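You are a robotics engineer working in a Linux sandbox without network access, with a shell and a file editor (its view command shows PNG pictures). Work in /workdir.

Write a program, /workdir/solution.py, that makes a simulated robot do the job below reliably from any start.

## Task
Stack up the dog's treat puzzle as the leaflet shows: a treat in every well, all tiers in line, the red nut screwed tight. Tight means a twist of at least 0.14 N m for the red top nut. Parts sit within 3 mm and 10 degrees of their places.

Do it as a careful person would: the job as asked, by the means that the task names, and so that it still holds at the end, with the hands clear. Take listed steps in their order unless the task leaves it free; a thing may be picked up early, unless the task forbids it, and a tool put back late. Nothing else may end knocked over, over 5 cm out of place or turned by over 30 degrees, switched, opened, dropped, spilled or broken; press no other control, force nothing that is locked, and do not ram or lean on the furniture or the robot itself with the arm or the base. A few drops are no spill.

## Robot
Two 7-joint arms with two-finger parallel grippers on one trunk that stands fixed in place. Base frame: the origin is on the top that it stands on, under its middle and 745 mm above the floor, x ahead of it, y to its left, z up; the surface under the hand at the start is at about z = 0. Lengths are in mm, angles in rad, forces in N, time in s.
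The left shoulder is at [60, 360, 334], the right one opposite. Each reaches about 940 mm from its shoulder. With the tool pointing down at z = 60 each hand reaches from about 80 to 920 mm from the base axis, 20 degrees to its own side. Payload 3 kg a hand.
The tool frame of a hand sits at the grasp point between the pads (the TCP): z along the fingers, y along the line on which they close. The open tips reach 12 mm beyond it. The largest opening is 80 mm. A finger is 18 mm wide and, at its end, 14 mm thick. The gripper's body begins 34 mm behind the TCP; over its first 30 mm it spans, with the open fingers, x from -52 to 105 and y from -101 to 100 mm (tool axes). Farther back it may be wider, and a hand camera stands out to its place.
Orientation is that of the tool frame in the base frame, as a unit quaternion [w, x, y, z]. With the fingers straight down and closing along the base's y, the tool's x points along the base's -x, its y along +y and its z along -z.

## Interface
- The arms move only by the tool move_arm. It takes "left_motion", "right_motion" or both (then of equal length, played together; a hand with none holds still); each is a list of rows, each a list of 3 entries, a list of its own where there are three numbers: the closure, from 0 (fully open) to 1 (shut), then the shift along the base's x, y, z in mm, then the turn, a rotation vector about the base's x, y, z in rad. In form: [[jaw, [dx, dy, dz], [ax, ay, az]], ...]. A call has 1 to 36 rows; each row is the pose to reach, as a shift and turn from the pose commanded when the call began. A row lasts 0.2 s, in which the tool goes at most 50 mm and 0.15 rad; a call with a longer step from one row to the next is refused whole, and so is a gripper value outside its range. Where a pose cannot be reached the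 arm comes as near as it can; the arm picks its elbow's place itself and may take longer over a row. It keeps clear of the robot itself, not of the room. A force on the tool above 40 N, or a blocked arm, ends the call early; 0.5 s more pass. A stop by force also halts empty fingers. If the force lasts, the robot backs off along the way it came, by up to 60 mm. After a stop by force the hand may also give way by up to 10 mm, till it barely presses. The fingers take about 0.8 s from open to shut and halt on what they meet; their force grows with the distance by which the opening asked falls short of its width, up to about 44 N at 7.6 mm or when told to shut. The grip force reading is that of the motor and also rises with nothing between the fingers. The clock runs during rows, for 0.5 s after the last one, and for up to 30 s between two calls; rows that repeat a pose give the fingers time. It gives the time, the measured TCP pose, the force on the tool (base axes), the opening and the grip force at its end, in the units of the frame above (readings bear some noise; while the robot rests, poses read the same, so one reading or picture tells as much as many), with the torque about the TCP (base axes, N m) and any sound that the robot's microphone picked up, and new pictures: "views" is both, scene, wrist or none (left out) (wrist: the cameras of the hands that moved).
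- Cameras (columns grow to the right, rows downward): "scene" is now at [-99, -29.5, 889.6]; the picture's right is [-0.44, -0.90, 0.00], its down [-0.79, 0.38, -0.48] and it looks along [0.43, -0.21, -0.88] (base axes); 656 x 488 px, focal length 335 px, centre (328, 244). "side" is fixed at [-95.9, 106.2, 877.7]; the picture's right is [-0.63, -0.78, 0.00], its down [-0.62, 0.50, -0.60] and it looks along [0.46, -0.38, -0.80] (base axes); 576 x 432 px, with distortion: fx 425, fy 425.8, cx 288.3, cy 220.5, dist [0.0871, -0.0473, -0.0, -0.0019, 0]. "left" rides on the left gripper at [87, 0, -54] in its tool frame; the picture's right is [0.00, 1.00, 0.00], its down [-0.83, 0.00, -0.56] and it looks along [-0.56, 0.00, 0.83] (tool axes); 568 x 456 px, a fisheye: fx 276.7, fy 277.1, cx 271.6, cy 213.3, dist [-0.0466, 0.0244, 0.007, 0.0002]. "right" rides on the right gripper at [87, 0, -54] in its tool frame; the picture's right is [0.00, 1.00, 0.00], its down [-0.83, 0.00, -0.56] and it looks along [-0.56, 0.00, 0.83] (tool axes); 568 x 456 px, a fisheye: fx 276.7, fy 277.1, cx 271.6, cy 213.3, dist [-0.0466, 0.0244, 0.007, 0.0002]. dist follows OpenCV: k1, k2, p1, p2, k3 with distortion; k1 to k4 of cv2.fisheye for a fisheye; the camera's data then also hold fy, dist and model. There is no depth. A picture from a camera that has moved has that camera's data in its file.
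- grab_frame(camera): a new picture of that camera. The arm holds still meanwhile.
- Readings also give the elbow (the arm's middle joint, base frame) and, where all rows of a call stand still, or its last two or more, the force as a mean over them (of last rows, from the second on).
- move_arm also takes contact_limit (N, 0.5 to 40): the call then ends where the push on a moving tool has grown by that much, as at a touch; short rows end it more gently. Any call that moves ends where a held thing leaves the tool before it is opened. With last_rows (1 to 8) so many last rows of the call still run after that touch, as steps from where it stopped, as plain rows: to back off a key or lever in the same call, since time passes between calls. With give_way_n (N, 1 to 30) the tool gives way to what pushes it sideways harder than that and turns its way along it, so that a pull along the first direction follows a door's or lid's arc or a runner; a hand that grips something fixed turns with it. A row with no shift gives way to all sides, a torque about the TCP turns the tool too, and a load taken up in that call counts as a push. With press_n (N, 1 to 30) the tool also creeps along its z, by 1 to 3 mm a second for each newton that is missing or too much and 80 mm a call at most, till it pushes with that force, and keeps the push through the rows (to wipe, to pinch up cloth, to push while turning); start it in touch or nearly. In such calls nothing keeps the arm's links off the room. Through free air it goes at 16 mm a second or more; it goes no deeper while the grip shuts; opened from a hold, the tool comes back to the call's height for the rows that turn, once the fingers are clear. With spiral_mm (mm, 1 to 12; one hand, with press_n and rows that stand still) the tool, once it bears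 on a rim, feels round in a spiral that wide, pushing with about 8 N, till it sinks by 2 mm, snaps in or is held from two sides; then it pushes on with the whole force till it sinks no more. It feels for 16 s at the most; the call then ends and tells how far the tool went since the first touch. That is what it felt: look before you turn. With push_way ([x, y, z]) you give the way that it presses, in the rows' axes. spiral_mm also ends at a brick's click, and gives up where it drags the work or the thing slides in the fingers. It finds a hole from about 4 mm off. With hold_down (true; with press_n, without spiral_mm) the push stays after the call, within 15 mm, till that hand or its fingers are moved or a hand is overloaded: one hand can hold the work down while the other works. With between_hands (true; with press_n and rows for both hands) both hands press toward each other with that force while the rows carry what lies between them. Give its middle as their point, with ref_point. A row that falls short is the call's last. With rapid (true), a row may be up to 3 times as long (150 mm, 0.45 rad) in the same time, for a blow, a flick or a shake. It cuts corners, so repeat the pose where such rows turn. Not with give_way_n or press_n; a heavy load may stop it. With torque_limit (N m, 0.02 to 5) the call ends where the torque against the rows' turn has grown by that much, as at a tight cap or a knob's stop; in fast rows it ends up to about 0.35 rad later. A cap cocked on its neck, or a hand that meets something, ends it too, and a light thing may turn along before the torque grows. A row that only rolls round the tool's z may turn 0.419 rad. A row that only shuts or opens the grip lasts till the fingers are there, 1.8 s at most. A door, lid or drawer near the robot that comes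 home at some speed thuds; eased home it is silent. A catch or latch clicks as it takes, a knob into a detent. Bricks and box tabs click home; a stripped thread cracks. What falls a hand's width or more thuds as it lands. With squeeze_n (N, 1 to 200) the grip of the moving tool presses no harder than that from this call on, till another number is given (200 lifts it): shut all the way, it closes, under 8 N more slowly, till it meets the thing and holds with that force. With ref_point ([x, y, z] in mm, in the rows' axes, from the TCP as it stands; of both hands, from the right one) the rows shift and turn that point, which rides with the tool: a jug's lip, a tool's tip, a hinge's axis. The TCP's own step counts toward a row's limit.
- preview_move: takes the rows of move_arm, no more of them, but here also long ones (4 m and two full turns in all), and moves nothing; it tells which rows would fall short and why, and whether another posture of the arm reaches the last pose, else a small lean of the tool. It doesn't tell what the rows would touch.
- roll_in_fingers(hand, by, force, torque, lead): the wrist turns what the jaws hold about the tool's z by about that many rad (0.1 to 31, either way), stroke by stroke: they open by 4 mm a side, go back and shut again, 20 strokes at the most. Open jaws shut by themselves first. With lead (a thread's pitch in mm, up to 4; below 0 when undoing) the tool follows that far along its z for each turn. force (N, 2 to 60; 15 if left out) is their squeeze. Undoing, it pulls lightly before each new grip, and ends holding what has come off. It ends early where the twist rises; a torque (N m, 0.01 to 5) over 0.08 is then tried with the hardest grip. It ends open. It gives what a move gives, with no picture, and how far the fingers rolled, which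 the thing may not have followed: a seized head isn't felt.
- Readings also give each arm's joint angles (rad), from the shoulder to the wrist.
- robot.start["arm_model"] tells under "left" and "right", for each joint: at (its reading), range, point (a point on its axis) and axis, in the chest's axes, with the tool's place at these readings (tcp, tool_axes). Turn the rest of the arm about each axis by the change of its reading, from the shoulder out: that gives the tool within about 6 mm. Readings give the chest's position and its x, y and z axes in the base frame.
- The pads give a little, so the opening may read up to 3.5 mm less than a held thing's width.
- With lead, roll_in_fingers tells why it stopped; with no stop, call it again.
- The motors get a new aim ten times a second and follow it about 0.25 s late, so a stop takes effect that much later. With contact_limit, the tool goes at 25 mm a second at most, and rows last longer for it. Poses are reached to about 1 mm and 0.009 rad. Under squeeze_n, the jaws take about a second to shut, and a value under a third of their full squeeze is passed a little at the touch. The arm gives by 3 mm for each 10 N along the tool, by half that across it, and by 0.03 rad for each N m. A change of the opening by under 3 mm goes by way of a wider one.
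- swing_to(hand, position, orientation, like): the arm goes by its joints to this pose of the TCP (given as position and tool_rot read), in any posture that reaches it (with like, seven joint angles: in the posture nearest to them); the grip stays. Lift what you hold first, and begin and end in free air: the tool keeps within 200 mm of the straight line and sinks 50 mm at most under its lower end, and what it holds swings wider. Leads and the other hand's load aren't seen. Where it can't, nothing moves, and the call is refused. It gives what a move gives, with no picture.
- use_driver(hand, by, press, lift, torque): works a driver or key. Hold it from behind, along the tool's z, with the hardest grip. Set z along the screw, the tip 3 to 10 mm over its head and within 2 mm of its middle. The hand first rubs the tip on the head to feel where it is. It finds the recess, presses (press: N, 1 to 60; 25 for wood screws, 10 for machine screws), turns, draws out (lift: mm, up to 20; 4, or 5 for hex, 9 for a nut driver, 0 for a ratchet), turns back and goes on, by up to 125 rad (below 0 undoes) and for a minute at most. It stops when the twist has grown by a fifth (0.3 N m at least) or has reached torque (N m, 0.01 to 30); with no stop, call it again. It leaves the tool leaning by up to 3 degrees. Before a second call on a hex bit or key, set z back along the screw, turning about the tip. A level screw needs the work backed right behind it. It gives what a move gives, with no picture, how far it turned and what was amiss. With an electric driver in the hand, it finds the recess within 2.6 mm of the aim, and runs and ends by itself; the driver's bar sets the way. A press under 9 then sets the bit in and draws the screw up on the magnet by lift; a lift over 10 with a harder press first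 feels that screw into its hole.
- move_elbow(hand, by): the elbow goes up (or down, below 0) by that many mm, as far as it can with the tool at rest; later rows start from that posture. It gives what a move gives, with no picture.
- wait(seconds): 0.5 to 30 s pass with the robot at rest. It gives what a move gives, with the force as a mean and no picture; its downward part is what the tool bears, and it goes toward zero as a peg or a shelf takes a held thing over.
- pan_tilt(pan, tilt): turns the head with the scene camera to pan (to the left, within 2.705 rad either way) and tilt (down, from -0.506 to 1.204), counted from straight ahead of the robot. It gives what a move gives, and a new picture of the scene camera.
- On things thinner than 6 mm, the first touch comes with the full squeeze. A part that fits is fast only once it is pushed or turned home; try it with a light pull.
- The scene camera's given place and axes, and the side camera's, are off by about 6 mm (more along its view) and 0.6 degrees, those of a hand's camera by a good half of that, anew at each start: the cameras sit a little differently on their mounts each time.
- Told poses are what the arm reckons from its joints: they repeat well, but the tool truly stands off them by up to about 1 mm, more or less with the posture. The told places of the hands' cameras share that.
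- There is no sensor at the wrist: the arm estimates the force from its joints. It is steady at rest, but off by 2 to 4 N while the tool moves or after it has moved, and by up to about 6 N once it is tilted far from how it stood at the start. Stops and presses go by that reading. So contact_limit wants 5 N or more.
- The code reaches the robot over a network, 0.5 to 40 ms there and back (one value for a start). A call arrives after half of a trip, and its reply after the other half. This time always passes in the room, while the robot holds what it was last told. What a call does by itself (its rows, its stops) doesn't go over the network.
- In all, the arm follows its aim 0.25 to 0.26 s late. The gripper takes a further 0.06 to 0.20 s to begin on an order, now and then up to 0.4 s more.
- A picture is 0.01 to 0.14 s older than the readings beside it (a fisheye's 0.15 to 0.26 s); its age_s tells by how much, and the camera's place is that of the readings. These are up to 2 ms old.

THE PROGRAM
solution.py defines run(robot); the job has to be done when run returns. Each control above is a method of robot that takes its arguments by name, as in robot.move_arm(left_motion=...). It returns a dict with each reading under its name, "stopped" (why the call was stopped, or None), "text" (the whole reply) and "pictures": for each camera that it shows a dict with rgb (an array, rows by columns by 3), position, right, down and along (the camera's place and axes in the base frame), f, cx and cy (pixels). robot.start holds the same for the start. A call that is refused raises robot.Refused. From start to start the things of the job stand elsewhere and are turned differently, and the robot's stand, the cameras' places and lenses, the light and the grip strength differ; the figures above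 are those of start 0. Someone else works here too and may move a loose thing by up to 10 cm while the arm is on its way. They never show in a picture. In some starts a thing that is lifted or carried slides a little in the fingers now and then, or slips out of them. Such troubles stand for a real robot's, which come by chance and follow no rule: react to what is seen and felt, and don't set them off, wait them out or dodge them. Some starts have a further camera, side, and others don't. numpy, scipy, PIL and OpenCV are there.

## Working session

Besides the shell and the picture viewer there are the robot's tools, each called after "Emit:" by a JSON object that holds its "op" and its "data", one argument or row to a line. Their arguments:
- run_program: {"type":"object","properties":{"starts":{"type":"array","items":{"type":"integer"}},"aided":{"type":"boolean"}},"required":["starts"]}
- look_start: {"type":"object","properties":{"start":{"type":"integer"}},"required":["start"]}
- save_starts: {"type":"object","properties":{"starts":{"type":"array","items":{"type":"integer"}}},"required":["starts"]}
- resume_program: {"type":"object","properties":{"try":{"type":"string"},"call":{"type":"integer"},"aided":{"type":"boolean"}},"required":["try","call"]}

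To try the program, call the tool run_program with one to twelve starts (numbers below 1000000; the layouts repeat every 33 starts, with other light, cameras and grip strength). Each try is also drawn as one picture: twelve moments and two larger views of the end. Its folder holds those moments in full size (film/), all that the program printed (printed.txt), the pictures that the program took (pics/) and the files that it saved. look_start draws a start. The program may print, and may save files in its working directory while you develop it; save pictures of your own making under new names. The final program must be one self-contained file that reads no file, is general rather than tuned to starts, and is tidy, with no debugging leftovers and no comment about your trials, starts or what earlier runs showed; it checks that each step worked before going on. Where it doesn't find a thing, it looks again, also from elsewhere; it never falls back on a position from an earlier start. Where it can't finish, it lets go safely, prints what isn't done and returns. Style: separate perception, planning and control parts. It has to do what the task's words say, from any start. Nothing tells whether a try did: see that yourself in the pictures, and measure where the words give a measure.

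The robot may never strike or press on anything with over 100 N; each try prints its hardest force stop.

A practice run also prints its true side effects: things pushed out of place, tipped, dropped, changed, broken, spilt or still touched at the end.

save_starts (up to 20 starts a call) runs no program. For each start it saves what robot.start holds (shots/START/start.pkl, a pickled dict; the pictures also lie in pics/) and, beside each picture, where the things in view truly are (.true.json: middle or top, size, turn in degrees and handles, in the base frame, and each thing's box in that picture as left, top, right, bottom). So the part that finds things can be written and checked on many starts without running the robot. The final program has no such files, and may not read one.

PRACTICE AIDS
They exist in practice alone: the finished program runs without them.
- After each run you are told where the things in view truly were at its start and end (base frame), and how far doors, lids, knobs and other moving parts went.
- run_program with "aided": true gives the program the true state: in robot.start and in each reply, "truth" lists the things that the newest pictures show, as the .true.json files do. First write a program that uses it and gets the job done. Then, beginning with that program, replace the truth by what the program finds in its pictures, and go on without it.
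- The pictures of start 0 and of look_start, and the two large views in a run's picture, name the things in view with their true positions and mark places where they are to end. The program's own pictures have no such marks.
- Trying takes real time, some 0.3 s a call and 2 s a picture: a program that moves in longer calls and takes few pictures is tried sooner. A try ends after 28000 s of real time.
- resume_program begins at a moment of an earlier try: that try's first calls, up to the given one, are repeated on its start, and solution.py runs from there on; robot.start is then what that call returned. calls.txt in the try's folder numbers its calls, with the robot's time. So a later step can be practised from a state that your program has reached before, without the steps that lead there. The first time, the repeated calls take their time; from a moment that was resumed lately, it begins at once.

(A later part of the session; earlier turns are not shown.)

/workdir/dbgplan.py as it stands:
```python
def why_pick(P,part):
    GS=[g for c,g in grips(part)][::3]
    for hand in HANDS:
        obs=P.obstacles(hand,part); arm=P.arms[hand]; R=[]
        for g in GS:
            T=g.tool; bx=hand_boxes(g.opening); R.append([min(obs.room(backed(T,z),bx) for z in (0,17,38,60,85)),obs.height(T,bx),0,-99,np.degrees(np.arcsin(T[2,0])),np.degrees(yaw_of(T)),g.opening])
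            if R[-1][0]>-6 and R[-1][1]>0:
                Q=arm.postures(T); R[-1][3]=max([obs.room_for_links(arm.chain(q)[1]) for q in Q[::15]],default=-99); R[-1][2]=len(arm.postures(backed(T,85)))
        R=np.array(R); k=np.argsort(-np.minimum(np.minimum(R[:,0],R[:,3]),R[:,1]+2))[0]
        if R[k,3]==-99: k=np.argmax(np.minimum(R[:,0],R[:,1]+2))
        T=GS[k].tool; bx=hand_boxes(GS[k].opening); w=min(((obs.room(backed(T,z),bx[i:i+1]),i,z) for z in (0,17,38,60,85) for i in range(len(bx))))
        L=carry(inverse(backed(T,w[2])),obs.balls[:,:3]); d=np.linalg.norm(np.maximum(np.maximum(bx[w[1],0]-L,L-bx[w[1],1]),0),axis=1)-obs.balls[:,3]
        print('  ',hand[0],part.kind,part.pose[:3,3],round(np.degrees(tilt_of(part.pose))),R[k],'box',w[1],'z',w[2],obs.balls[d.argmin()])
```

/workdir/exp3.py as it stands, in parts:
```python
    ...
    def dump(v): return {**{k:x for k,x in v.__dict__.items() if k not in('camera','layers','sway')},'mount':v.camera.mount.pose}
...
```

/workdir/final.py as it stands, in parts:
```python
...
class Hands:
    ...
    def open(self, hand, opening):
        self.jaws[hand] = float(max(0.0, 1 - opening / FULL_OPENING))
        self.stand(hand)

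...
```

```bash
cd /workdir; sed -n 260,530p src/c_plan.py
```

```text
def cheapest(candidates, evaluate):
    """The cheapest result of evaluate, given (lower bound of the cost, candidate) pairs."""
    best = None
    for bound, candidate in sorted(candidates, key=lambda pair: pair[0]):
        if best is not None and bound >= best.cost - 0.45:
            break
        result = evaluate(candidate)
        if result is not None:
            result.cost += bound
            if best is None or result.cost < best.cost:
                best = result
    return best


def detour(exits, stations, passable):
    """Postures that lead by way of one or two stations from the first of a pair of exits to the last; or None."""
    firsts, lasts = ([*{id(pair[end]): pair[end] for pair in exits}.values()][:8] for end in (0, 1))
    paths = [[first] for first in firsts]
    for _ in range(2):
        longer, unreached = [], []
        for station in stations:
            path = next((path for path in paths if passable(path[-1], station)), None)
            if path is None:
                unreached.append(station)
                continue
            longer.append(path + [station])
            for last in lasts:
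                if passable(station, last):
                    return path + [station, last]
        paths, stations = longer[:20], unreached
    return None


def slab_grips(part):
    """(cost, pose of the pads, the part's pose between them, whether that is sure) across a slab's width,
    or across its thickness if it lies on its side. One that is upside down is best taken by its end.
    The pads give enough to leave a slab as it lies, if they lean only a little."""
    shape = part.shape
    for quarters in range(4):
        rolled = frame(turn((quarters * np.pi / 2, 0, 0)))
        face = part.pose @ rolled
        roll = np.arctan2(face[2, 1], face[2, 2])
        leans = {0.0, *np.round(np.array([0.0, 0.08, -0.08]) - roll, 2), round(-roll / 2, 2)} if abs(roll) < 1 else ()
        for lean, yaw, offset, pitch in product(leans, (0, np.pi), SLAB_OFFSETS, PITCHES):
            leant, slight = face @ frame(turn((lean, 0, 0))), abs(lean) < 0.09
            tips = (FINGER_REACH - PAD) * np.cos(pitch) + 9 * abs(np.sin(pitch))
            height = 12 if quarters % 2 else max(HANDLING[shape].grip_height, tips + 2.2 - shape.height / 2)
            pads = leant @ frame(tool_axes(yaw, pitch), (offset * np.cos(yaw), 0, height + 25 * abs(lean)))
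            cost = abs(offset) / 40 + 3 * abs(pitch)
            if quarters == 2:
                cost = 2 + 6 * (PITCHES.max() - pitch) if offset > END_OFFSET and pitch > 0.5 else cost + 7
            yield cost + 8 * abs(lean), pads, part.pose if slight else leant @ rolled.T, slight and not quarters


def round_grips(part):
    """The same for a treat or the nut. One that lies askew is taken so that it can be righted, if possible."""
    middle = part.pose[:3, 3]
    if tilt_of(part.pose) < LEVEL_ENOUGH:
        for yaw, pitch, roll in product(YAWS, PITCHES, (0, 0.2, -0.2)):
            axes = tool_axes(yaw, pitch) @ turn((roll, 0, 0))
            pads = frame(axes, middle + UP * HANDLING[part.shape].grip_height)
            yield 4 * abs(pitch) + 8 * abs(roll), pads, frame(about_z(yaw), middle), not roll
        for yaw, pitch in product(YAWS, np.radians((-20, -25, -30, 40, 46, 51))):
            off_middle = about_z(yaw) @ (5 * np.sign(pitch), 0, HANDLING[part.shape].grip_height + 0.5)
            pads = frame(tool_axes(yaw, pitch), middle + off_middle)
            yield 2 + 2 * abs(pitch), pads, frame(about_z(yaw), middle), False
        return
    lean, tilt = np.arctan2(part.pose[1, 2], part.pose[0, 2]), tilt_of(part.pose)
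    places = ((0, 1.5), (4.5, 1.5), (-4.5, 1.5), (0, 6), (0, 12))
    for yaw, pitch, (along, up) in product(lean + YAWS, np.radians((0, -10, -18, -27, 15, 30, 42, 47)), places):
        askew = wrap(lean - yaw, np.pi) * (slope_of(part.pose) > LEVEL_ENOUGH)
        if up > 2 and abs(askew) < 1.3 or along and abs(askew) > 0.3:
            continue
        settled = frame(about_z(-askew * (abs(askew) < 0.6)) @ part.pose[:3, :3], middle)
        pads = frame(tool_axes(yaw, pitch), middle + about_z(yaw) @ (along, 0, up))
        left = abs(righting(part.shape, inverse(pads) @ settled)[1])
        rights_it = abs(askew) < 0.6 and left < max(np.radians(35), tilt - np.radians(50))
        cost = 4 * (left - max(0, tilt - np.pi / 2)) + 5 * abs(askew) if rights_it else 7 + abs(np.sin(2 * askew))
        yield cost + abs(pitch) + (abs(along) + up) / 5, pads, settled, False


def grips(part):
    """(cost, grip) for the ways to take hold of a part. In a narrow place the fingers open less, or
    come down to one side and draw the part over as they close."""
    found = []
    for cost, pads, settled, square in (slab_grips if part.shape.half else round_grips)(part):
        in_hand = inverse(backed(pads, PAD)) @ settled
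        width = part.shape.height if on_edge(part.shape, in_hand) else 2 * part.shape.radius
        for more, spare, aside in ((0, 16, 0), (0.8, 8, 0), (1.6, 24, 8), (1.6, 24, -8)):
            found.append((cost + more, Grip(pads @ shift(0, aside, -PAD), in_hand, width + spare, square)))
        if abs(pads[2, 0]) > 0.3:
            found.append((cost + 1, Grip(backed(pads, PAD), in_hand, width + 10, square, plumb=True)))
    return found


def touches(face, yaws, pitches, fingers):
    """(cost, grip) for the ways to set fingertips on the middle of a face. fingers gives pairs of
    the opening, and the place between or under the tips along the tool's y."""
    for yaw, pitch, (opening, aside) in product(yaws, pitches, fingers):
        axes = tool_axes(yaw, pitch)
        lowest_edge = axes @ (-9 * np.sign(pitch), aside, FINGER_REACH)
        yield 3 * abs(pitch), Grip(face @ frame(axes, -lowest_edge), None, opening, False, plumb=True)


def on_edge(shape, in_hand):
    """Whether it is a slab that is held across its thickness."""
    return shape.half and abs(in_hand[1, 2]) > 0.7


def righting(shape, in_hand):
    """The tool's pitch that brings a held part nearest to level, and the tilt that is left."""
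    if shape.half:
        needed = wrap(np.arctan2(in_hand[2, 0], in_hand[0, 0]), np.pi)
    else:
        needed = np.arctan2(in_hand[0, 2], -in_hand[2, 2])
    pitch = np.clip(needed, *PITCH_RANGE)
    return pitch, needed - pitch


def way_down(shape, in_hand, spot, yaw):
    """Tool poses that set a held part down on a spot. A slab on edge is leant so that it settles top up."""
    lean = 0.6 * np.sign(in_hand[1, 2]) * bool(on_edge(shape, in_hand))
    tool = frame(turn(about_z(yaw)[:, 0] * lean) @ tool_axes(yaw, righting(shape, in_hand)[0]))
    corners = carry(tool, box_corners(hand_boxes(2 * shape.radius + 12)))
    held = tool @ in_hand
    lowest = min(carry(held, shape.rims())[:, 2].min(), corners[..., 2].min() - 1.5)
    tool[:3, 3] = spot - (held[0, 3], held[1, 3], lowest - 0.5)
    return [raised(tool, 45), tool]


def way_over(shape, in_hand, spot, yaw):
    """Tool poses that turn over a slab held by its end. Its far end is set down past the upright, and
    it pivots between the pads as they come down along an arc, which widens so that it cannot jam."""
    pads, end, steep = carry(inverse(in_hand), PAD * UP), shape.half + shape.radius, np.radians(70)
    lever = np.array([-abs(pads[0]) - end, 0, pads[2] + shape.height / 2])
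    first = (0, steep, righting(shape, in_hand)[0] + steep - np.pi)
    arc = []
    for wider, rise, pitch in np.linspace(first, (10, 0.05, -0.15), 9):
        point = spot + about_z(yaw) @ (about_y(rise) @ lever + (end - wider, 0, 0.5))
        arc.append(backed(frame(tool_axes(yaw, pitch), point), PAD))
    return [raised(arc[0], 30), *arc]


def seat_poses(step, seat, in_hand):
    """Tool poses that hold a part at its seat, or over it where the fingers cannot follow."""
    shape = SHAPES[step.kind]
    tools = [seat @ frame(about_z(yaw)) @ inverse(in_hand) for yaw in ((0, np.pi) if shape.half else YAWS)]
    if shape is not TREAT:
        return tools
    rim = seat[2, 3] - TREAT.height / 2 + WELL_DEPTH
    tips = box_corners(hand_boxes(2 * TREAT.radius)[:4]).reshape(-1, 3)
    return [raised(tool, rim + 3 - carry(tool, tips)[:, 2].min()) for tool in tools]


class Planner:
    """Chooses hands, grips, postures and routes. The idle arm is taken to be parked."""

    def __init__(self, start, world):
        self.world = world
        self.arms = {hand: Arm(start, hand) for hand in HANDS}
        self.stand = np.vstack([trunk_balls()] + [arm.foot() for arm in self.arms.values()])
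        self.banned = []  # (hand, tool pose) that the robot failed to reach

    def obstacles(self, hand, without=None, idle=None, stack=True, swinging=False):
        """The robot wants more room between its arms in a swing than in a straight move."""
        other = other_hand(hand)
        body = self.arms[other].body(PARKED[other] if idle is None else idle) + (0, 0, 0, 55 if swinging else 17)
        shoulder = balls(self.arms[hand].shoulder, 110)
        return Obstacles(self.world, body, np.vstack([self.stand, shoulder]), without, stack)

    def reach(self, hand, poses, boxes, obstacles, least=3.0):
        """The best posture for a way through these poses, or None."""
        arm = self.arms[hand]
        if any(h == hand and np.abs(pose - end)[:3, :3].max() < 0.2 and np.linalg.norm((pose - end)[:3, 3]) < 25
               for h, pose in self.banned for end in poses):
            return None
        if np.linalg.norm(carry(poses[-1], -arm.WRIST * UP) - arm.shoulder) > arm.SPAN:
            return None
        room = obstacles.room_along(poses, boxes, least)
        if room is None:
            return None
        postures = arm.postures(poses[-1])
        strain = arm.strain(postures)
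        tried = []
        for index in np.argsort(strain):
            last = postures[index]
            if any(np.linalg.norm(last - before) < 0.35 for before in tried):
                continue
            if len(tried) == 8:
                break
            tried.append(last)
            back = [last]
            for pose in poses[-2::-1]:
                back.append(arm.nearest(pose, back[-1]))
                if back[-1] is None:
                    break
            else:
                link_room = min(obstacles.room_for_links(arm.chain(posture)[1]) for posture in back)
                if link_room > 2:
                    tightness = 0.25 * max(0, least + 7 - room) + 0.04 * max(0, 35 - link_room)
                    return Reach(hand, poses, back[-1], arm.strain(np.array(back)).max() + tightness)
        return None

    # ---- looking ----

    def viewpoint(self, hand, point, distance, unlike, pitches):
        """A pose from which the hand's camera looks down on a point, from a new side if it can."""
        obstacles, boxes = self.obstacles(hand, swinging=True), hand_boxes(FULL_OPENING)
        candidates = []
        for yaw in YAWS:
            for pitch in np.radians(pitches):
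                axes = tool_axes(yaw, pitch)
                camera = np.asarray(point) - axes @ CAMERA_AXIS * distance
                sight = np.linspace(camera, point, 12)[:7]
                if (cdist(sight, obstacles.tall[:, :3]) > obstacles.tall[:, 3] + 5).all():
                    alike = sum(max(0, np.cos(yaw - used) + 0.4) ** 2 for used in unlike)
                    candidates.append((0.6 - pitch + alike, frame(axes, camera - axes @ CAMERA_PLACE)))
        return cheapest(candidates, lambda tool: self.reach(hand, [tool], boxes, obstacles, least=30))

    def lookout(self, reach, part):
        """A posture beside the top of a way down, from which a held slab does not hide the stack."""
        arm, top = self.arms[reach.hand], reach.poses[0]
        obstacles, boxes = self.obstacles(reach.hand), hand_boxes(2 * part.shape.radius + 10)
        found = [self.straight(arm, reach.posture, top[:3, 1] * aside + UP * 10, boxes, obstacles, 10)
                 for aside in (85, -85)]
        return min((posture for posture in found if posture is not None), key=arm.strain, default=reach.posture)

    # ---- picking and placing ----

    def grasp(self, hand, grip, obstacles, least=3.0):
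        return self.reach(hand, [grip.off(HOVER), grip.tool], hand_boxes(grip.opening), obstacles, least)

    def adjust(self, pick, before):
        """Fits a pick to a part whose pose was thought to be another. Returns whether it still suits."""
        part, grip, hand = pick.part, pick.grip, pick.reach.hand
        axis_moved = (slope_of if part.shape is TREAT else tilt_of)(inverse(before) @ part.pose)
        if apart(before, part.pose) > 25 or axis_moved > (0.08 if part.shape.half else 0.2):
            return False
        change = part.pose @ inverse(before) if part.shape.half else shift(*(part.pose - before)[:3, 3])
        grip.tool = change @ grip.tool
        pick.reach.poses = [grip.off(HOVER), grip.tool]
        return self.obstacles(hand, part).room_along(pick.reach.poses, hand_boxes(grip.opening), 0.1) is not None

    def placing(self, hand, part, step, in_hand, near=None):
        """The way down to a step's seat with the part in the hand."""
        if abs(righting(part.shape, in_hand)[0]) > np.radians(3 if part.shape is NUT else 20) and near is None:
            return None
        seat, obstacles = self.world.seat(step), self.obstacles(hand, part, stack=False)
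        boxes = hand_boxes(2 * part.shape.radius + 10)
        clear = self.world.base[2, 3] + POST_TOP + 14
        candidates = []
        for tool in seat_poses(step, seat, in_hand):
            above = max(30.0, clear + part.shape.height / 2 - (tool @ in_hand)[2, 3])
            turning = 0 if near is None else np.linalg.norm(turn_between(near, tool))
            post_hides = tool[:2, 0] @ unit((self.world.base - seat)[:2, 3]) > 0.8
            candidates.append((turning * (0.2 if near is None else 1.0) + post_hides, [raised(tool, above), tool]))
        return cheapest(candidates, lambda poses: self.reach(hand, poses, boxes, obstacles, least=2.0))

    def direct_pick(self, part, step, busy, limit=RELAY_COST):
        """The best grip with which one hand can bring the part all the way to its seat."""
        obstacles = {hand: self.obstacles(hand, part) for hand in HANDS}
        placings = {}

        def evaluate(candidate):
            hand, grip = candidate
            key = (hand, tuple(np.round(grip.in_hand, 2).ravel() + 0.0))
            reach = placings.get(key, True) and self.grasp(hand, grip, obstacles[hand])
            if reach and key not in placings:
                placings[key] = self.placing(hand, part, step, grip.in_hand)
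```

```bash
cd /workdir; sed -n 1,320p src/d_control.py
```

```text
# ======================================================================================
# Control
# ======================================================================================

class Setback(Exception):
    """A step went wrong in a way that another try may mend."""


class DeadEnd(Exception):
    """The job cannot be taken any further."""


class Hands:
    """The robot's controls and readings, in terms of poses."""
    ROW_TIME = 0.2

    def __init__(self, robot):
        self.robot, self.readings = robot, dict(robot.start)
        self.cameras = {name: Camera() for name in ("scene", *HANDS)}
        self.jaws = dict.fromkeys(HANDS, 0.0)

    def call(self, control, **arguments):
        reply = getattr(self.robot, control)(**arguments)
        self.readings.update(reply)
        return reply

    def tool(self, hand):
        w, x, y, z = self.readings[f"{hand}_tool_rot"]
        return frame(Rotation.from_quat((x, y, z, w)).as_matrix(), self.readings[f"{hand}_position"])

    def posture(self, hand):
        return np.array(self.readings[f"{hand}_joint angles"])

    def opening(self, hand):
        return self.readings[f"{hand}_opening"]

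    def play(self, hand, steps, **options):
        """Plays rows of (shift, turn). Returns whether they ran to their end."""
        rows = [[self.jaws[hand], list(map(float, way)), list(map(float, turning))] for way, turning in steps]
        return not self.call("move_arm", **{f"{hand}_motion": rows}, **options)["stopped"]

    def move(self, hand, goal, speed=120.0, **options):
        """Goes straight to a pose. Returns whether it got there."""
        start = self.tool(hand)
        way, turning = (goal - start)[:3, 3], turn_between(start, goal)
        count = int(min(max(np.linalg.norm(way) / (speed * self.ROW_TIME), np.linalg.norm(turning) / 0.12), 35)) + 1
        self.play(hand, [(way * k / count, turning * k / count) for k in range(1, count + 1)], **options)
        return np.linalg.norm((goal - self.tool(hand))[:3, 3]) < 3.5

    def stand(self, hand, rows=1, **options):
        return self.play(hand, [(np.zeros(3), np.zeros(3))] * rows, **options)

    def open(self, hand, opening):
        self.jaws[hand] = float(max(0.0, 1 - opening / FULL_OPENING))
        self.stand(hand)

    def shut(self, hand, squeeze):
        self.jaws[hand] = 1.0
        self.stand(hand, 2, squeeze_n=squeeze)

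    def swing(self, hand, tool, posture):
        x, y, z, w = Rotation.from_matrix(tool[:3, :3]).as_quat().tolist()
        reply = self.call("swing_to", hand=hand, position=tool[:3, 3].tolist(), orientation=[w, x, y, z],
                          like=posture.tolist())
        return not reply["stopped"]

    def picture(self, hand):
        self.call("wait", seconds=0.5)
        picture = self.call("grab_frame", camera=hand)["pictures"][hand]
        return View(picture, self.cameras[hand], self.tool(hand), self.opening(hand))

    def head_pictures(self):
        """The head camera's first picture, then others from a sweep of the head."""
        yield View(self.robot.start["pictures"]["scene"], self.cameras["scene"])
        for pan, tilt in ((-0.5, 1.0), (0.0, 1.0), (-1.0, 1.0), (0.5, 1.0), (1.0, 1.0)):
            yield View(self.call("pan_tilt", pan=pan, tilt=tilt)["pictures"]["scene"], self.cameras["scene"])


class Job:
    """Works through the leaflet, and checks each step before the next."""
    TRIES, MENDS = 30, 4
    TOUCH, SLACK_GRIP = 9.0, 8.0  # N
    TIGHT = 0.22  # N m
    CENTRED, DOWN = 1.6, 4.5
    IN_LINE, TWISTED = np.radians((1.2, 1.8))
    OVERVIEWS = {"right": ((230, -20), (110, -170), (40, 0)), "left": ((-40, -120), (-10, 20), (-230, -20))}

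    def __init__(self, robot):
        self.hands, self.setbacks = Hands(robot), (Setback, robot.Refused)
        self.world = self.planner = None
        self.busy = "left"
        self.steps, self.flaws = leaflet_steps(), []
        self.placed = None  # the load that was let go at its seat and is yet to be checked
        self.doubted = None  # the part that does not lie as was thought, and is yet to be looked for
        self.seatings = {}  # for each part on the stack, how it was held and its step
        self.mends, self.tight = 0, False

    def work(self):
        self.survey()
        while self.steps:
            self.placed, self.mends = None, 0
            self.planner.banned.clear()
            self.persist(self.advance, self.steps[0])
            self.steps.pop(0)

    def persist(self, action, *arguments):
        """Repeats an action till it tells that it is done."""
        for _ in range(self.TRIES):
            try:
                if action(*arguments):
                    return
            except self.setbacks as setback:
                print(f"Trying again: {setback}")
        raise DeadEnd("no try succeeded")

    def advance(self, step):
        """Makes one move toward a step. Returns whether the step is done."""
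        load = self.world.load
        if self.placed:
            return self.check_treat(step) and self.check_line() if step.kind == "treat" else self.check_on_post(step)
        if load is None:
            self.fetch(step)
        elif load.part.kind == step.kind and load.square:
            self.seat(step)
        else:
            self.lay_down(step)
        return False

    def finish(self):
        """Lays down what is still held, takes the hands away, and tells what is left to do."""
        try:
            if self.planner:
                self.persist(self.clear_away)
        except DeadEnd:
            print("The hands could not be taken away.")
            if self.world.load:
                self.set_down_here()
        undone = self.flaws + [f"the {TITLES[step.kind]} is not in its place" for step in self.steps]
        print("Not done: " + "; ".join(undone) if undone else "The puzzle is stacked and its nut is tight.")

    def clear_away(self):
        if self.world.load:
            self.lay_down()
            return False
        for hand in (self.busy, other_hand(self.busy)):
            self.park(hand)
        return True

    # ---- getting about ----

    def park(self, hand):
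        if np.abs(self.hands.posture(hand) - PARKED[hand]).max() > 0.25:
            self.swing(hand, PARKED[hand])

    def travel(self, hand, posture):
        self.park(other_hand(hand))
        self.busy = hand
        self.swing(hand, posture)

    def swing(self, hand, goal):
        hands, planner, load = self.hands, self.planner, self.world.load
        arm, idle, boxes = planner.arms[hand], hands.posture(other_hand(hand)), hand_boxes(hands.opening(hand))
        if load and load.hand == hand:
            boxes = np.vstack([boxes, load_boxes(load.part.shape, load.in_hand)])
        obstacles, route, refused = planner.obstacles(hand, idle=idle, swinging=True), [], []
        for _ in range(12):
            start = hands.posture(hand)
            if not route or route[0][0] and not planner.swing_is_free(arm, start, route[0][1], boxes, obstacles, 10):
                route = planner.route(hand, start, goal, boxes, idle, refused)
            if route is None:
                break
            swinging, posture = route.pop(0)
            tool = arm.chain(posture)[0]
            try:
                arrived = hands.swing(hand, tool, posture) if swinging else hands.move(hand, tool, speed=180)
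            except hands.robot.Refused:
                route, refused = [], refused + [(start, posture)]
                continue
            if load:
                self.check_hold()
            if not arrived:
                break
            if not route:
                return
        planner.banned.append((hand, arm.chain(goal)[0]))
        raise Setback(f"the {hand} arm finds no way to its goal")

    # ---- looking ----

    def look_at(self, hand, point, distance, sides, pitches=STEEP_VIEWS):
        """A picture of a point from another side than those used so far; a list of one view or none."""
        for _ in range(3):
            reach = self.planner.viewpoint(hand, point, distance, sides, pitches)
            if reach is None:
                break
            try:
                self.travel(hand, reach.posture)
            except Setback:
                continue
            sides.append(yaw_of(reach.poses[0]) + np.pi)
            return [self.hands.picture(hand)]
        return []

    def look_with_either(self, *how):
        return self.look_at(self.busy, *how) or self.look_at(other_hand(self.busy), *how)

    def survey(self):
        for head_view in self.hands.head_pictures():
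            world = find_stage(head_view)
            if world is None:
                continue
            self.world, self.planner = world, Planner(self.hands.robot.start, world)
            views = []
            for hand, spots in self.OVERVIEWS.items():
                sides = []
                for x, y in spots:
                    views += self.look_at(hand, carry(world.board, (x, y, 0)), 310, sides)
                sides = []
                for _ in range(2):
                    views += self.look_at(hand, world.base[:3, 3] + UP * BOSS_TOP, 215, sides, SLANT_VIEWS)
            if settle_stage(world, views):
                find_parts(world, views)
                return
        raise DeadEnd("the board with the puzzle's base was not found")

    def search(self, kind, near):
        """Looks over the table, outward from a pose. Returns whether one more part of a kind turned up."""
        world, lacking = self.world, self.world.lacking(kind)
        spots = [world.board @ shift(x, y) for x in (-300, -100, 100, 300) for y in (-170, 60)]
        spots = [at_height(near, BOARD.height)] + sorted(spots, key=lambda spot: apart(spot, near))
        sides, views = deque(maxlen=2), deque(maxlen=4)
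        for spot in spots * 2:
            for view in self.look_with_either(spot[:3, 3], 260, sides):
                views.append(view)
                follow_parts(world, view)
                find_parts(world, views)
            if world.lacking(kind) < lacking:
                self.study(world.loose(kind)[-1])
            if world.lacking(kind) < lacking:
                return True
        return False

    def study(self, part):
        """Finds a part anew in pictures from three sides, which tell how it lies if it has tumbled."""
        sides, views = [], part.views[:1]
        for pitches in (STEEP_VIEWS, SLANT_VIEWS, SLANT_VIEWS):
            views += self.look_with_either(part.pose[:3, 3], 200, sides, pitches)
        self.world.parts.remove(part)
        find_parts(self.world, views)

    def sights(self, seat):
        """Ever more pictures of a place on the stack: from where the hand is, then from other sides."""
        views, sides = [], [yaw_of(self.hands.tool(self.busy)) + np.pi]
        for _ in range(3):
            if views:
                new = self.look_at(self.busy, seat[:3, 3], 170, sides, (0, 17))
            else:
                new = [self.hands.picture(self.busy)]
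            views += [view.without(self.world.post()) for view in new]
            yield views

    def look_with_load(self):
        """Refits the load from a new picture, which is returned with the load masked out."""
        load = self.world.load
        view = self.hands.picture(load.hand)
        self.check_hold()
        follow_load(load, view)
        return view.without([(load.part.shape, view.tool @ load.in_hand)])

    # ---- picking ----

    def fetch(self, step):
        """Takes up a part for a step, or does what has to be done before that."""
        world, planner, doubted, self.doubted = self.world, self.planner, self.doubted, None
        if doubted in world.parts:
            self.study(doubted)
        if doubted and world.lacking(doubted.kind):
            self.search(doubted.kind, doubted.pose)
        if not world.loose(step.kind) and not self.search(step.kind, world.base):
            raise DeadEnd(f"no {TITLES[step.kind]} is to be seen")
        parts = world.loose(step.kind)
        pick = planner.pick(step, self.busy)
        if pick is None:
            for part in parts:
                stroke = planner.drag(part, self.busy)
                if stroke:
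                    self.drag(part, stroke)
                    return
            pick = planner.clearing_pick(parts, self.busy)
        if pick is None:
            self.strike_off(parts[0])
            planner.banned.clear()
            self.mends += 1
            raise (DeadEnd if self.mends > self.MENDS else Setback)(f"the {TITLES[step.kind]} cannot be gripped")
        self.take(pick)

    def strike_off(self, part):
        """Forgets where a part is, so that it will be looked for."""
        if part in self.world.parts:
            self.world.parts.remove(part)
        self.placed, self.doubted = None, part

    def take(self, pick):
        """Grips a part and lifts it, unless a close look calls for another plan."""
        hands, world, part, grip, hand = self.hands, self.world, pick.part, pick.grip, pick.reach.hand
        self.travel(hand, pick.reach.posture)
        hands.open(hand, grip.opening)
        views, lacking = [], world.lacking(part.kind)
        for distance, options in ((24.0, {}), (0.0, {"contact_limit": self.TOUCH})):
            before, top, view = part.pose, pick.reach.poses[0], hands.picture(hand)
            follow_parts(world, view, part)
            views += sights_of(world, part, [view])
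            pinpoint(part, views)
            if part not in world.parts or not self.planner.adjust(pick, before):
                hands.move(hand, top)
                if world.lacking(part.kind) > lacking or part in world.parts and tilt_of(part.pose) > 0.05:
                    self.planner.banned.append((hand, grip.tool))
                    self.doubted = part
```

```bash
cd /workdir; sed -n 320,610p src/d_control.py
```

```text
                    self.doubted = part
                return
            if not hands.move(hand, grip.off(distance), **options):
                hands.move(hand, top)
                self.planner.banned.append((hand, grip.tool))
                raise Setback(f"the hand could not get down to the {TITLES[part.kind]}")
        in_hand = grip.in_hand.copy()
        in_hand[[0, 2], 3] = (inverse(hands.tool(hand)) @ part.pose)[[0, 2], 3]
        self.grip(Load(hand, part, in_hand, pick.to_seat))
        hands.move(hand, pick.reach.poses[0])
        self.check_hold()

    def grip(self, load):
        self.hands.shut(load.hand, HANDLING[load.part.shape].squeeze)
        self.world.parts.remove(load.part)
        self.world.load, self.placed, load.part.seated, load.part.views = load, None, False, []

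    def check_hold(self):
        """A load that has slipped out over its seat is looked for there first."""
        hands, load = self.hands, self.world.load
        if abs(hands.opening(load.hand) + 1 - 2 * load.part.shape.radius) < 4:
            return
        load.square = False
        hands.call("wait", seconds=1.5)
        if hands.opening(load.hand) > 9:
            return
        load.part.pose, self.world.load = hands.tool(load.hand) @ load.in_hand, None
        hands.open(load.hand, 30)
        step = self.steps[0]
        if load.part.kind == step.kind and apart(load.part.pose, self.world.seat(step)) < 25:
            self.note_placed(load, step)
        else:
            self.strike_off(load.part)
        raise Setback(f"the {TITLES[load.part.kind]} is not between the fingers")

    def stroke(self, stroke, force, look):
        """Draws the fingertips along with a light push, once a look has told how to shift the touch.
        Returns whether they felt something under them."""
        hands, hand = self.hands, stroke.reach.hand
        self.travel(hand, stroke.reach.posture)
        hands.open(hand, stroke.opening)
        touch = look(hands.picture(hand)) @ stroke.reach.poses[-1]
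        hands.move(hand, raised(touch, 5))
        hands.move(hand, raised(touch, -6), speed=8, contact_limit=5)
        felt = hands.tool(hand)[2, 3] > touch[2, 3] - 4
        if felt:
            push = {"press_n": force, "push_way": [0, 0, -1]}
            hands.stand(hand, 4, **push)
            hands.move(hand, shift(*stroke.way) @ hands.tool(hand), speed=5 + np.linalg.norm(stroke.way) / 3, **push)
        hands.move(hand, raised(hands.tool(hand), HOVER))
        return felt

    def drag(self, part, stroke):
        """Draws a part out of a place where it cannot be gripped."""
        def look(view):
            before = part.pose
            follow_parts(self.world, view, part)
            if part not in self.world.parts or apart(before, part.pose) > 10:
                raise Setback(f"the {TITLES[part.kind]} is not where it was")
            return shift(*(part.pose - before)[:3, 3])

        self.stroke(stroke, 8 if part.shape.half else 4, look)
        part.pose, part.views = shift(*stroke.way) @ part.pose, []
        follow_parts(self.world, self.hands.picture(stroke.reach.hand), part)

    # ---- laying down ----

    def let_go(self):
        load, self.world.load = self.world.load, None
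        self.hands.open(load.hand, 2 * load.part.shape.radius + 10)
        return load

    def lay_down(self, step=None):
        """Puts the load on a free spot of the board, from which a step can be done if one is given."""
        hands, load, hand, part = self.hands, self.world.load, self.world.load.hand, self.world.load.part
        self.look_with_load()
        reach = step and step.kind == part.kind and self.planner.laying(hand, part, load.in_hand, step)
        reach = reach or self.planner.laying(hand, part, load.in_hand)
        if reach is None:
            self.planner.banned.clear()
            raise Setback(f"there is no room to lay down the {TITLES[part.kind]}")
        self.travel(hand, reach.posture)
        follow_parts(self.world, self.look_with_load())
        if not self.planner.still_free(reach, load):
            return
        touch, *arc = reach.poses[1:]
        hands.move(hand, raised(touch, 12))
        hands.move(hand, touch, contact_limit=6)
        for pose in arc:
            hands.move(hand, pose, speed=40, squeeze_n=self.SLACK_GRIP)
        self.check_hold()
        held = hands.tool(hand) @ self.let_go().in_hand
        part.pose = level(*held[:2, 3], BOARD.height + part.shape.height / 2, yaw_of(held))
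        self.world.parts.append(part)
        if tilt_of(held) > 0.5:
            self.doubted = part
        hands.move(hand, raised(reach.poses[-1], 45))

    def set_down_here(self):
        """The last resort: lowers the load onto whatever is under it."""
        hand = self.world.load.hand
        top = self.hands.tool(hand)
        self.hands.move(hand, at_height(top, FINGER_REACH + 2), contact_limit=6)
        self.let_go()
        self.hands.move(hand, top)

    # ---- placing ----

    def way_to_seat(self, load, step, near=None):
        reach = self.planner.placing(load.hand, load.part, step, load.in_hand, near) if load.square else None
        if reach is None:
            load.square = False
            raise Setback(f"the {TITLES[step.kind]} needs another grip")
        return reach

    def note_placed(self, load, step):
        load.part.pose, load.part.seated, load.square = self.world.seat(step), True, True
        self.world.parts.append(load.part)
        self.placed, self.seatings[load.part] = load, (load, step)

    def seat(self, step):
        """Brings the load to its place on the stack."""
        hands, world, load, hand = self.hands, self.world, self.world.load, self.world.load.hand
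        reach = self.way_to_seat(load, step)
        self.travel(hand, self.planner.lookout(reach, load.part) if load.part.shape.half else reach.posture)
        before, view = world.base, self.look_with_load()
        if not follow_stack(world, [view]):
            self.planner.banned.append((hand, reach.poses[0]))
            raise Setback("the stack is not to be seen")
        if apart(before, world.base) > 15:
            return
        top, tool = self.way_to_seat(load, step, near=reach.poses[0]).poses
        if load.part.shape is TREAT:
            self.fill_well(step, tool, view)
            return
        hands.move(hand, top)
        self.check_hold()
        self.put_on_post(step, top, tool)

    def fill_well(self, step, tool, view):
        hands, world, load, hand = self.hands, self.world, self.world.load, self.world.load.hand
        hands.move(hand, raised(tool, 16))
        well = fit_well([view.without(world.post()) for view in (view, self.look_with_load())], world.seat(step))
        tool = self.way_to_seat(load, step, near=tool).poses[-1]
        tool = shift(*(well - tool @ load.in_hand)[:2, 3]) @ tool
        hands.move(hand, raised(tool, 10))
        inside = hands.move(hand, tool, contact_limit=7)
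        self.check_hold()
        if inside:
            self.note_placed(self.let_go(), step)
        hands.move(hand, raised(tool, HOVER))
        if not inside:
            load.square = False
            raise Setback("the treat did not go into its well")

    def put_on_post(self, step, top, tool):
        hands, load, hand = self.hands, self.world.load, self.world.load.hand
        try:
            if load.part.shape is NUT:
                self.screw_on(hand, tool)
            else:
                self.slide_down(step, tool)
            self.note_placed(self.let_go(), step)
        finally:
            hands.move(hand, at_height(hands.tool(hand), max(top[2, 3] + 20, tool[2, 3] + 70)))

    def slide_down(self, step, tool):
        """Slides a tier or the cover down the post. Where it catches, it pivots between the pads:
        the hand then feels for the hole, and turns it level and into line again."""
        hands, load, hand = self.hands, self.world.load, self.world.load.hand
        for _ in range(4):
            hands.move(hand, at_height(hands.tool(hand), tool[2, 3] - 1.5), contact_limit=14)
            self.check_hold()
            if hands.tool(hand)[2, 3] < tool[2, 3] + 2.5:
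                return
            hands.stand(hand, 3, press_n=8, spiral_mm=5)
            self.look_with_load()
            tool = self.way_to_seat(load, step, near=tool).poses[-1]
            off_seat = ((hands.tool(hand) - tool) @ load.in_hand)[:3, 3]
            hands.move(hand, shift(*off_seat + UP) @ tool)
        load.square = False
        raise Setback(f"the {TITLES[load.part.kind]} did not slide down the post")

    def screw_on(self, hand, tool):
        """Sets the nut on the stud and turns it till the twist has twice risen to its mark."""
        hands = self.hands
        hands.move(hand, at_height(hands.tool(hand), tool[2, 3]), contact_limit=7)
        hands.stand(hand, 3, press_n=6, spiral_mm=4)
        self.check_hold()
        stops = 0
        for _ in range(12):
            reply = hands.call("roll_in_fingers", hand=hand, by=6.0, force=15, torque=self.TIGHT, lead=NUT_PITCH)
            rose = "torque" in (reply["stopped"] or "")
            stops = stops + 1 if rose and (not stops or reply["fingers rolled"] < 1.5) else int(rose)
            self.tight = stops == 2
            if self.tight or reply["stopped"] and not rose:
                return
            hands.move(hand, at_height(hands.tool(hand), tool[2, 3] + 1))

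    # ---- checking ----

    def may_mend(self, flaw):
        """Whether a flaw is worth another try. If not, it is noted, and the job goes on."""
        self.mends += 1
        if self.mends > self.MENDS:
            self.flaws.append(flaw)
        return self.mends <= self.MENDS

    def check_treat(self, step):
        """Whether the treat lies flat in the middle of its well. If not, makes a move to mend that."""
        world, part = self.world, self.placed.part
        for views in self.sights(part.pose):
            follow_stack(world, views)
            well = fit_well(views, world.seat(step))
            found = fit_treat_in_well(views, well)
            if found is not None and (apart(found, well) < 0.8 * self.CENTRED or len(views) > 1):
                break
        if found is not None and apart(found, well) < self.CENTRED:
            return True
        if found is None:
            body = examine(world, "treat", well, views)
            if body.quality > 0.4 and tilt_of(body.pose) > 1:
                part.pose, part.views, part.seated, self.placed = body.pose, views, False, None
                raise Setback("the treat stands on its side in the well")
        if not self.may_mend("a treat does not lie flat in the middle of its well"):
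            return True
        stroke = self.planner.nudge(well, well if found is None else found, self.busy)
        felt = stroke is None or self.stroke(stroke, 4, lambda view: fit_well([view], well) @ inverse(well))
        if not felt and found is None:
            self.strike_off(part)
            raise Setback("the treat is not in its well")
        return False

    def check_on_post(self, step):
        """Whether a slab or the nut sits as it should. If not, makes a move to mend that."""
        hands, load, part, seat = self.hands, self.placed, self.placed.part, self.world.seat(step)
        for views in self.sights(seat):
            found = fit_on_post(part.kind, views, seat)
            if found is not None:
                top_up = marks_agree(part.shape, found, views) >= 0 or part.shape is NUT and self.tight
                fast = abs(turn_between(seat, found)[2]) < self.IN_LINE if part.shape.half else self.tight
                if top_up and fast and found[2, 3] < seat[2, 3] + self.DOWN:
                    part.pose = at_height(found, seat[2, 3])
                    return True
        if found is None:
            self.strike_off(part)
            raise Setback(f"the {TITLES[part.kind]} is not on the post")
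        if not self.may_mend(f"the {TITLES[part.kind]} does not sit as it should"):
            return True
        top, tool = self.turn_into_line(load, step, found)
        if top_up:
            self.put_on_post(step, top, tool)
        else:
            load.in_hand, load.square = turned_over(load.in_hand), False
            hands.move(load.hand, top)
        return False

    def check_line(self):
        """Whether the tier that took a treat has stayed in line. If not, turns it back."""
        if abs(self.world.twist()) < self.TWISTED or not self.may_mend("a tier is out of line"):
            return True
        treat, (load, step) = self.placed, self.seatings[self.world.top_slab()]
        top, _ = self.turn_into_line(load, step, load.part.pose)
        self.note_placed(self.let_go(), step)
        self.placed = treat
        self.hands.move(load.hand, top)
        return False

    def turn_into_line(self, load, step, found):
        """Grips a part on the post as it was held before, and turns it to its seat. Returns the way down to that."""
        hands, hand, reach = self.hands, load.hand, self.way_to_seat(load, step)
        top, tool = reach.poses
        amiss = found @ inverse(self.world.seat(step))
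        self.travel(hand, reach.posture)
        hands.open(hand, 2 * load.part.shape.radius + 20)
        hands.move(hand, amiss @ top)
        if not hands.move(hand, amiss @ tool, contact_limit=self.TOUCH):
            hands.move(hand, amiss @ top)
            raise Setback(f"the hand could not get down to the {TITLES[step.kind]}")
        self.grip(load)
        hands.move(hand, at_height(tool, hands.tool(hand)[2, 3]))
        return top, tool


def run(robot):
    job = Job(robot)
    try:
        job.work()
    except Exception as trouble:
        print(f"Giving up: {trouble}")
    job.finish()
```

```bash
cd /workdir; cat build.sh; cat devworld.py; cat plantest.py | head -80; cat pall.sh; sed -n 365,392p runs/035_start113/calls.txt | cut -c1-330; tail -3 runs/035_start113/calls.txt | cut -c1-300
```

```text
#!/bin/bash
# build.sh [final] | build.sh RUN CALL
cd /workdir
cat src/a_head.py src/b_see.py src/c_plan.py src/d_control.py > final.py
if [ "$1" = final ]; then cp final.py solution.py; else cat final.py devlog.py > solution.py; fi
if [ -n "$2" ]; then echo "_REPLAY=('$1',$2)" >> solution.py; fi
if [ -n "$EXP" ]; then cat $EXP >> solution.py; fi
python3 -m py_compile solution.py
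# builds a World from a truth list (development only)
def kind_of(t):
    n=t['name']
    for k in ('treat','teal','orange','purple','yellow','red'):
        if k in n.split(): return k
def truth_world(T):
    g=lambda n:[t for t in T if t['name']==n][0]
    b=g('white toy board'); board=level(*b['centre'][:2],10,np.radians(b['yaw']))
    b=g('puzzle base'); base=level(*b['centre'][:2],10,np.radians(b['yaw']))
    b=g('puzzle leaflet'); leaf=level(*b['centre'][:2],0,np.radians(b['yaw']))@shift(y=-96.5)
    w=World(board,base,leaf)
    for t in T:
        k=kind_of(t)
        if not k: continue
        sh=SHAPES[k]; c=np.array(t['centre'],float); tl=np.radians(t['tilt']); yw=np.radians(t['yaw'])
        if t['tilt']<2: P=level(c[0],c[1],float(w.ground(c,2))+sh.height/2 if c[2]<45 else c[2],yw)
        else:
            best=None
            for a in np.arange(0,2*np.pi,.05):
                R=turn(tl*np.array([np.cos(a),np.sin(a),0])); R=R@about_z(yw); R=about_z(yw-yaw_of(R))@R
                Q=frame(R,c); pts=carry(Q,sh.skin(3)); e=pts[:,2]-w.ground(pts)
                sc=abs(e.min())+abs(pts[:,2].min()-t['foot_top_z'][0])*.5
                if best is None or sc<best[0]: best=(sc,Q)
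            P=best[1]
        w.parts.append(Part(k,P))
    return w
import sys,time,numpy as np
for f in ('src/a_head.py','src/c_plan.py','devworld.py','dbgplan.py'): exec(compile(open(f).read(),f,'exec'))
from tools_truth import truth,start
np.set_printoptions(precision=0,suppress=True,linewidth=200)
def desc(r): 
    T=r.poses[-1]; return f"{r.hand[0]} p{np.degrees(np.arcsin(T[2,0])):.0f} r{np.degrees(np.arcsin(T[2,1])):.0f} c{r.cost:.1f}"
def simulate(s,w,verbose):
    t0=time.time(); P=Planner(start(s),w); busy='left'; out=[]; q={h:PARKED[h] for h in HANDS}
    def go(r,boxes,tag):
        w.load=tag in ('place','lay'); rt=P.route(r.hand,q[r.hand],r.posture,boxes); w.load=None
        if rt is None: out.append(f'NOROUTE-{tag}{P.arms[r.hand].chain(q[r.hand])[0][:3,3]}{P.arms[r.hand].chain(r.posture)[0][:3,3]}')
        q[r.hand]=r.posture
    for step in leaflet_steps():
        for k in range(5):
            if not w.loose(step.kind): out.append('missing'); break
            pk=P.pick(step,busy)
            if pk is None:
                part=w.loose(step.kind)[0]; t=time.time(); d=P.drag(part,busy)
                if d: out.append(f'[DRAG {step.kind} {part.pose[:2,3]} {desc(d.reach)} {d.way} {time.time()-t:.0f}s]'); part.pose=shift(*d.way)@part.pose; continue
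            pk=pk or P.clearing_pick(w.loose(step.kind),busy)
            if pk is None and verbose: why_pick(P,w.loose(step.kind)[0])
            if pk is None: out.append(f'NOPICK {step.kind} {[p.pose[:3,3] for p in w.loose(step.kind)]}'); w.parts.remove(w.loose(step.kind)[0]); break
            h=pk.reach.hand; part=pk.part
            if h!=busy: go(Reach(busy,[],PARKED[busy],0),hand_boxes(50),'park')
            busy=h; go(pk.reach,hand_boxes(pk.grip.opening),'pick'); w.parts.remove(part)
            G=pk.grip.in_hand; bx=np.vstack([hand_boxes(2*part.shape.radius),load_boxes(part.shape,G)])
            if pk.to_seat:
                pl=P.placing(h,part,step,G); go(pl,bx,'place')
                if pk.cost>5: out.append(f'[{step.kind} {part.pose[:2,3]} {desc(pk.reach)} o{pk.grip.opening:.0f} x{G[0,3]:.0f}]')
                part.pose=w.seat(step); part.seated=True; w.parts.append(part); break
            la=P.laying(h,part,G,step if part.kind==step.kind else None)
            H=la and la.poses[-1]@G
            if la is None or pk.cost>9.5 or part.kind!=step.kind: out.append(f'[{"relay" if part.kind==step.kind else "CLEAR"} {part.kind} {part.pose[:2,3]} t{np.degrees(tilt_of(part.pose)):.0f} {desc(pk.reach)} o{pk.grip.opening:.0f} > {desc(la) if la else "NOLAY"}]')
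            else: out.append('R')
            if la is None: break
            go(la,bx,'lay'); part.pose=level(H[0,3],H[1,3],10+part.shape.height/2,yaw_of(H)) if tilt_of(H)<.9 else H; w.parts.append(part)
        else: out.append('LOOP')
    print(s,f'{time.time()-t0:.0f}s',' '.join(out),flush=True)
if __name__=='__main__':
    for s in eval(sys.argv[1]): simulate(s,truth_world(truth(s)),len(sys.argv)>2)
export OMP_NUM_THREADS=1; timeout 560 python3 plantest.py 'range(0,33,2)' $1 > p0.txt 2>&1 & timeout 560 python3 plantest.py 'range(1,33,2)' $1 > p1.txt 2>&1; wait; cat p0.txt p1.txt | grep -E 'DRAG|NO|LOOP|CLEAR|^  |Error|missing' | sed 's/\[relay [^>]*> [lr] [^]]*\]/r/g'
365 543.2 s wait
366 543.3 s grab_frame
367 544.5 s move_arm
368 545.5 s wait
369 545.5 s grab_frame
370 546.4 s move_arm
371 547.3 s move_arm
372 548.2 s move_arm
373 549.5 s move_arm
374 550.6 s wait
375 550.6 s grab_frame
376 554.7 s swing_to
377 555.8 s move_arm
378 556.8 s wait
379 556.8 s grab_frame
380 558.3 s move_arm
381 559.3 s wait
382 559.4 s grab_frame
383 561.2 s move_arm
384 562.9 s move_arm
385 564.5 s move_arm
386 595.5 s wait
387 595.5 s grab_frame
388 598.5 s wait
389 598.5 s grab_frame
390 601.5 s wait
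391 601.5 s grab_frame
392 604.5 s wait
446 688.0 s move_arm
447 689.5 s move_arm
448 690.9 s move_arm
```

```bash
cd /workdir; cat > solution.py <<'EOF'
import pickle
def run(robot):
    s=dict(robot.start)
    r=robot.wait(seconds=0.5)
    print(r['text'])
    g=robot.grab_frame(camera='scene')
    g2=robot.grab_frame(camera='left')
    pickle.dump({'start':s,'wait':r,'g':g,'g2':g2},open('state.pkl','wb'))
EOF
cat runs/035_start113/printed.txt | head -40; ls runs/035_start113 runs/035_start122; cat runs/035_start122/printed.txt; cat dbgplan.py; cat tools_truth.py
```

```text
Trying again: the teal tier is not between the fingers
Trying again: the treat is not between the fingers
Trying again: the treat needs another grip
Trying again: the treat needs another grip
Trying again: the left arm finds no way to its goal
Trying again: the left arm finds no way to its goal
Trying again: the left arm finds no way to its goal
Trying again: the left arm finds no way to its goal
Trying again: the left arm finds no way to its goal
Trying again: the left arm finds no way to its goal
Trying again: the left arm finds no way to its goal
Trying again: the left arm finds no way to its goal
Trying again: the left arm finds no way to its goal
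Trying again: the left arm finds no way to its goal
Trying again: the left arm finds no way to its goal
Trying again: the left arm finds no way to its goal
Trying again: the left arm finds no way to its goal
Trying again: the left arm finds no way to its goal
Trying again: the left arm finds no way to its goal
Trying again: the left arm finds no way to its goal
Trying again: the left arm finds no way to its goal
Trying again: the left arm finds no way to its goal
Trying again: the left arm finds no way to its goal
Trying again: the left arm finds no way to its goal
Trying again: the left arm finds no way to its goal
Trying again: the left arm finds no way to its goal
Trying again: the left arm finds no way to its goal
Trying again: the left arm finds no way to its goal
Trying again: the left arm finds no way to its goal
Trying again: the left arm finds no way to its goal
Trying again: the left arm finds no way to its goal
Trying again: the left arm finds no way to its goal
Trying again: the left arm finds no way to its goal
Giving up: no try succeeded
Trying again: the left arm finds no way to its goal
Trying again: the left arm finds no way to its goal
Trying again: the left arm finds no way to its goal
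Trying again: the left arm finds no way to its goal
Trying again: the left arm finds no way to its goal
Trying again: the left arm finds no way to its goal
runs/035_start113:
calls.txt
film
film.png
pics
printed.txt
solution.py

runs/035_start122:
calls.txt
film
film.png
pics
printed.txt
solution.py
Trying again: the treat cannot be gripped
Trying again: the treat cannot be gripped
Trying again: the treat cannot be gripped
Trying again: the treat cannot be gripped
Giving up: the treat cannot be gripped
Not done: the treat is not in its place; the yellow cover is not in its place; the red nut is not in its place
def why_pick(P,part):
    GS=[g for c,g in grips(part)][::3]
    for hand in HANDS:
        obs=P.obstacles(hand,part); arm=P.arms[hand]; R=[]
        for g in GS:
            T=g.tool; bx=hand_boxes(g.opening); R.append([min(obs.room(backed(T,z),bx) for z in (0,17,38,60,85)),obs.height(T,bx),0,-99,np.degrees(np.arcsin(T[2,0])),np.degrees(yaw_of(T)),g.opening])
            if R[-1][0]>-6 and R[-1][1]>0:
                Q=arm.postures(T); R[-1][3]=max([obs.room_for_links(arm.chain(q)[1]) for q in Q[::15]],default=-99); R[-1][2]=len(arm.postures(backed(T,85)))
        R=np.array(R); k=np.argsort(-np.minimum(np.minimum(R[:,0],R[:,3]),R[:,1]+2))[0]
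        if R[k,3]==-99: k=np.argmax(np.minimum(R[:,0],R[:,1]+2))
        T=GS[k].tool; bx=hand_boxes(GS[k].opening); w=min(((obs.room(backed(T,z),bx[i:i+1]),i,z) for z in (0,17,38,60,85) for i in range(len(bx))))
        L=carry(inverse(backed(T,w[2])),obs.balls[:,:3]); d=np.linalg.norm(np.maximum(np.maximum(bx[w[1],0]-L,L-bx[w[1],1]),0),axis=1)-obs.balls[:,3]
        print('  ',hand[0],part.kind,part.pose[:3,3],round(np.degrees(tilt_of(part.pose))),R[k],'box',w[1],'z',w[2],obs.balls[d.argmin()])
import json,glob,pickle
def truth(s):
    T={}
    for f in sorted(glob.glob(f'shots/{s}/pics/*.true.json')):
        for t in json.load(open(f))['things']:
            T[(t['name'],tuple(t['centre']))]=t
    return list(T.values())
def start(s): return pickle.load(open(f'shots/{s}/start.pkl','rb'))
```

Emit:
{"op": "resume_program", "data": {
  "try": "035_start113",
  "call": 385,
  "aided": true
}}

```text
start 113: the program ran to its end; ended at 566 s after 3 calls; force stops 0; side effects: tower purple is still touched; picture: runs/036_start113/film.png
truly, at the start (base frame, mm): teal puzzle tier middle [436.0, -502.0, 19.0], turned -145.0 degrees; orange puzzle tier middle [326.0, -29.0, 21.0], turned 1.0 degrees; purple puzzle tier middle [185.0, 15.0, 18.0], turned 49.0 degrees; yellow puzzle cover middle [661.0, -439.0, 13.0], turned 35.0 degrees; round dog treat middle [208.0, -270.0, 12.0], turned -47.0 degrees; round dog treat middle [549.0, -342.0, 18.0], turned -23.0 degrees; round dog treat middle [110.0, -78.0, 18.0], turned -55.0 degrees; round dog treat middle [539.0, -191.0, 18.0], turned 154.0 degrees; round dog treat middle [407.0, -168.0, 18.0], turned -153.0 degrees; round dog treat middle [514.0, -245.0, 18.0], turned 138.0 degrees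; round dog treat middle [157.0, -228.0, 8.0], turned -41.0 degrees; round dog treat middle [426.0, -124.0, 18.0], turned -131.0 degrees; red top nut middle [626.0, -344.0, 21.0], turned -120.0 degrees; puzzle leaflet middle [629.0, -64.0, 133.0], turned -45.0 degrees; white toy board middle [400.0, -223.0, 5.0], turned -45.0 degrees; puzzle base middle [357.0, -265.0, 74.0], turned -45.0 degrees
truly, at the end (base frame, mm): teal puzzle tier middle [357.0, -265.0, 55.0], turned 135.0 degrees; orange puzzle tier middle [357.0, -265.0, 77.0], turned 135.0 degrees; purple puzzle tier middle [170.0, 30.0, 101.0], turned 49.0 degrees; yellow puzzle cover middle [661.0, -439.0, 13.0], turned 35.0 degrees; round dog treat middle [319.0, -227.0, 34.0], turned -78.0 degrees; round dog treat middle [394.0, -302.0, 78.0], turned -55.0 degrees; round dog treat middle [395.0, -303.0, 56.0], turned 34.0 degrees; round dog treat middle [539.0, -191.0, 18.0], turned 154.0 degrees; round dog treat middle [395.0, -302.0, 34.0], turned -3.0 degrees; round dog treat middle [318.0, -227.0, 56.0], turned 39.0 degrees; round dog treat middle [157.0, -228.0, 8.0], turned -41.0 degrees; round dog treat middle [320.0, -227.0, 78.0], turned 50.0 degrees; red top nut middle [626.0, -344.0, 21.0], turned -120.0 degrees; puzzle base middle [357.0, -265.0, 74.0], turned -45.0 degrees; white toy board middle [400.0, -223.0, 5.0], turned -45.0 degrees
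clock: 565.5
left_position: [150.7, 11.9, 108.6]
left_tool_rot: [0.12, 0.903, 0.41, 0.047]
left_wrist_force: [1.7, 1.9, 0.9]
left_mean force: [1.0, 2.39, -0.05]
left_moment: [-0.03, 0.14, -0.13]
left_opening: 53.6
left_gripper_force: 27.7
left_joint angles: [2.51, 0.48, -1.351, 2.585, -2.049, -0.4, 1.079]
left_elbow: [-22.9, 198.8, 606.0]
right_position: [18.2, -839.4, 289.9]
right_tool_rot: [-0.022, 0.413, 0.911, -0.004]
right_wrist_force: [-0.6, 0.7, -0.7]
right_mean force: [-0.85, 0.38, -1.13]
right_moment: [-0.07, -0.14, -0.06]
right_opening: 33.8
right_gripper_force: 0.0
right_joint angles: [-1.855, -0.147, 0.206, 2.349, -0.019, 0.942, -0.789]
right_elbow: [67.1, -397.0, 658.0]
chest position: [0.0, -0.1, 334.1]
chest axes: [[1.0, 0.0, 0.0], [0.0, 1.0, 0.0], [0.0, 0.0, 1.0]]
head pan, tilt: [-0.309, 1.082]
```

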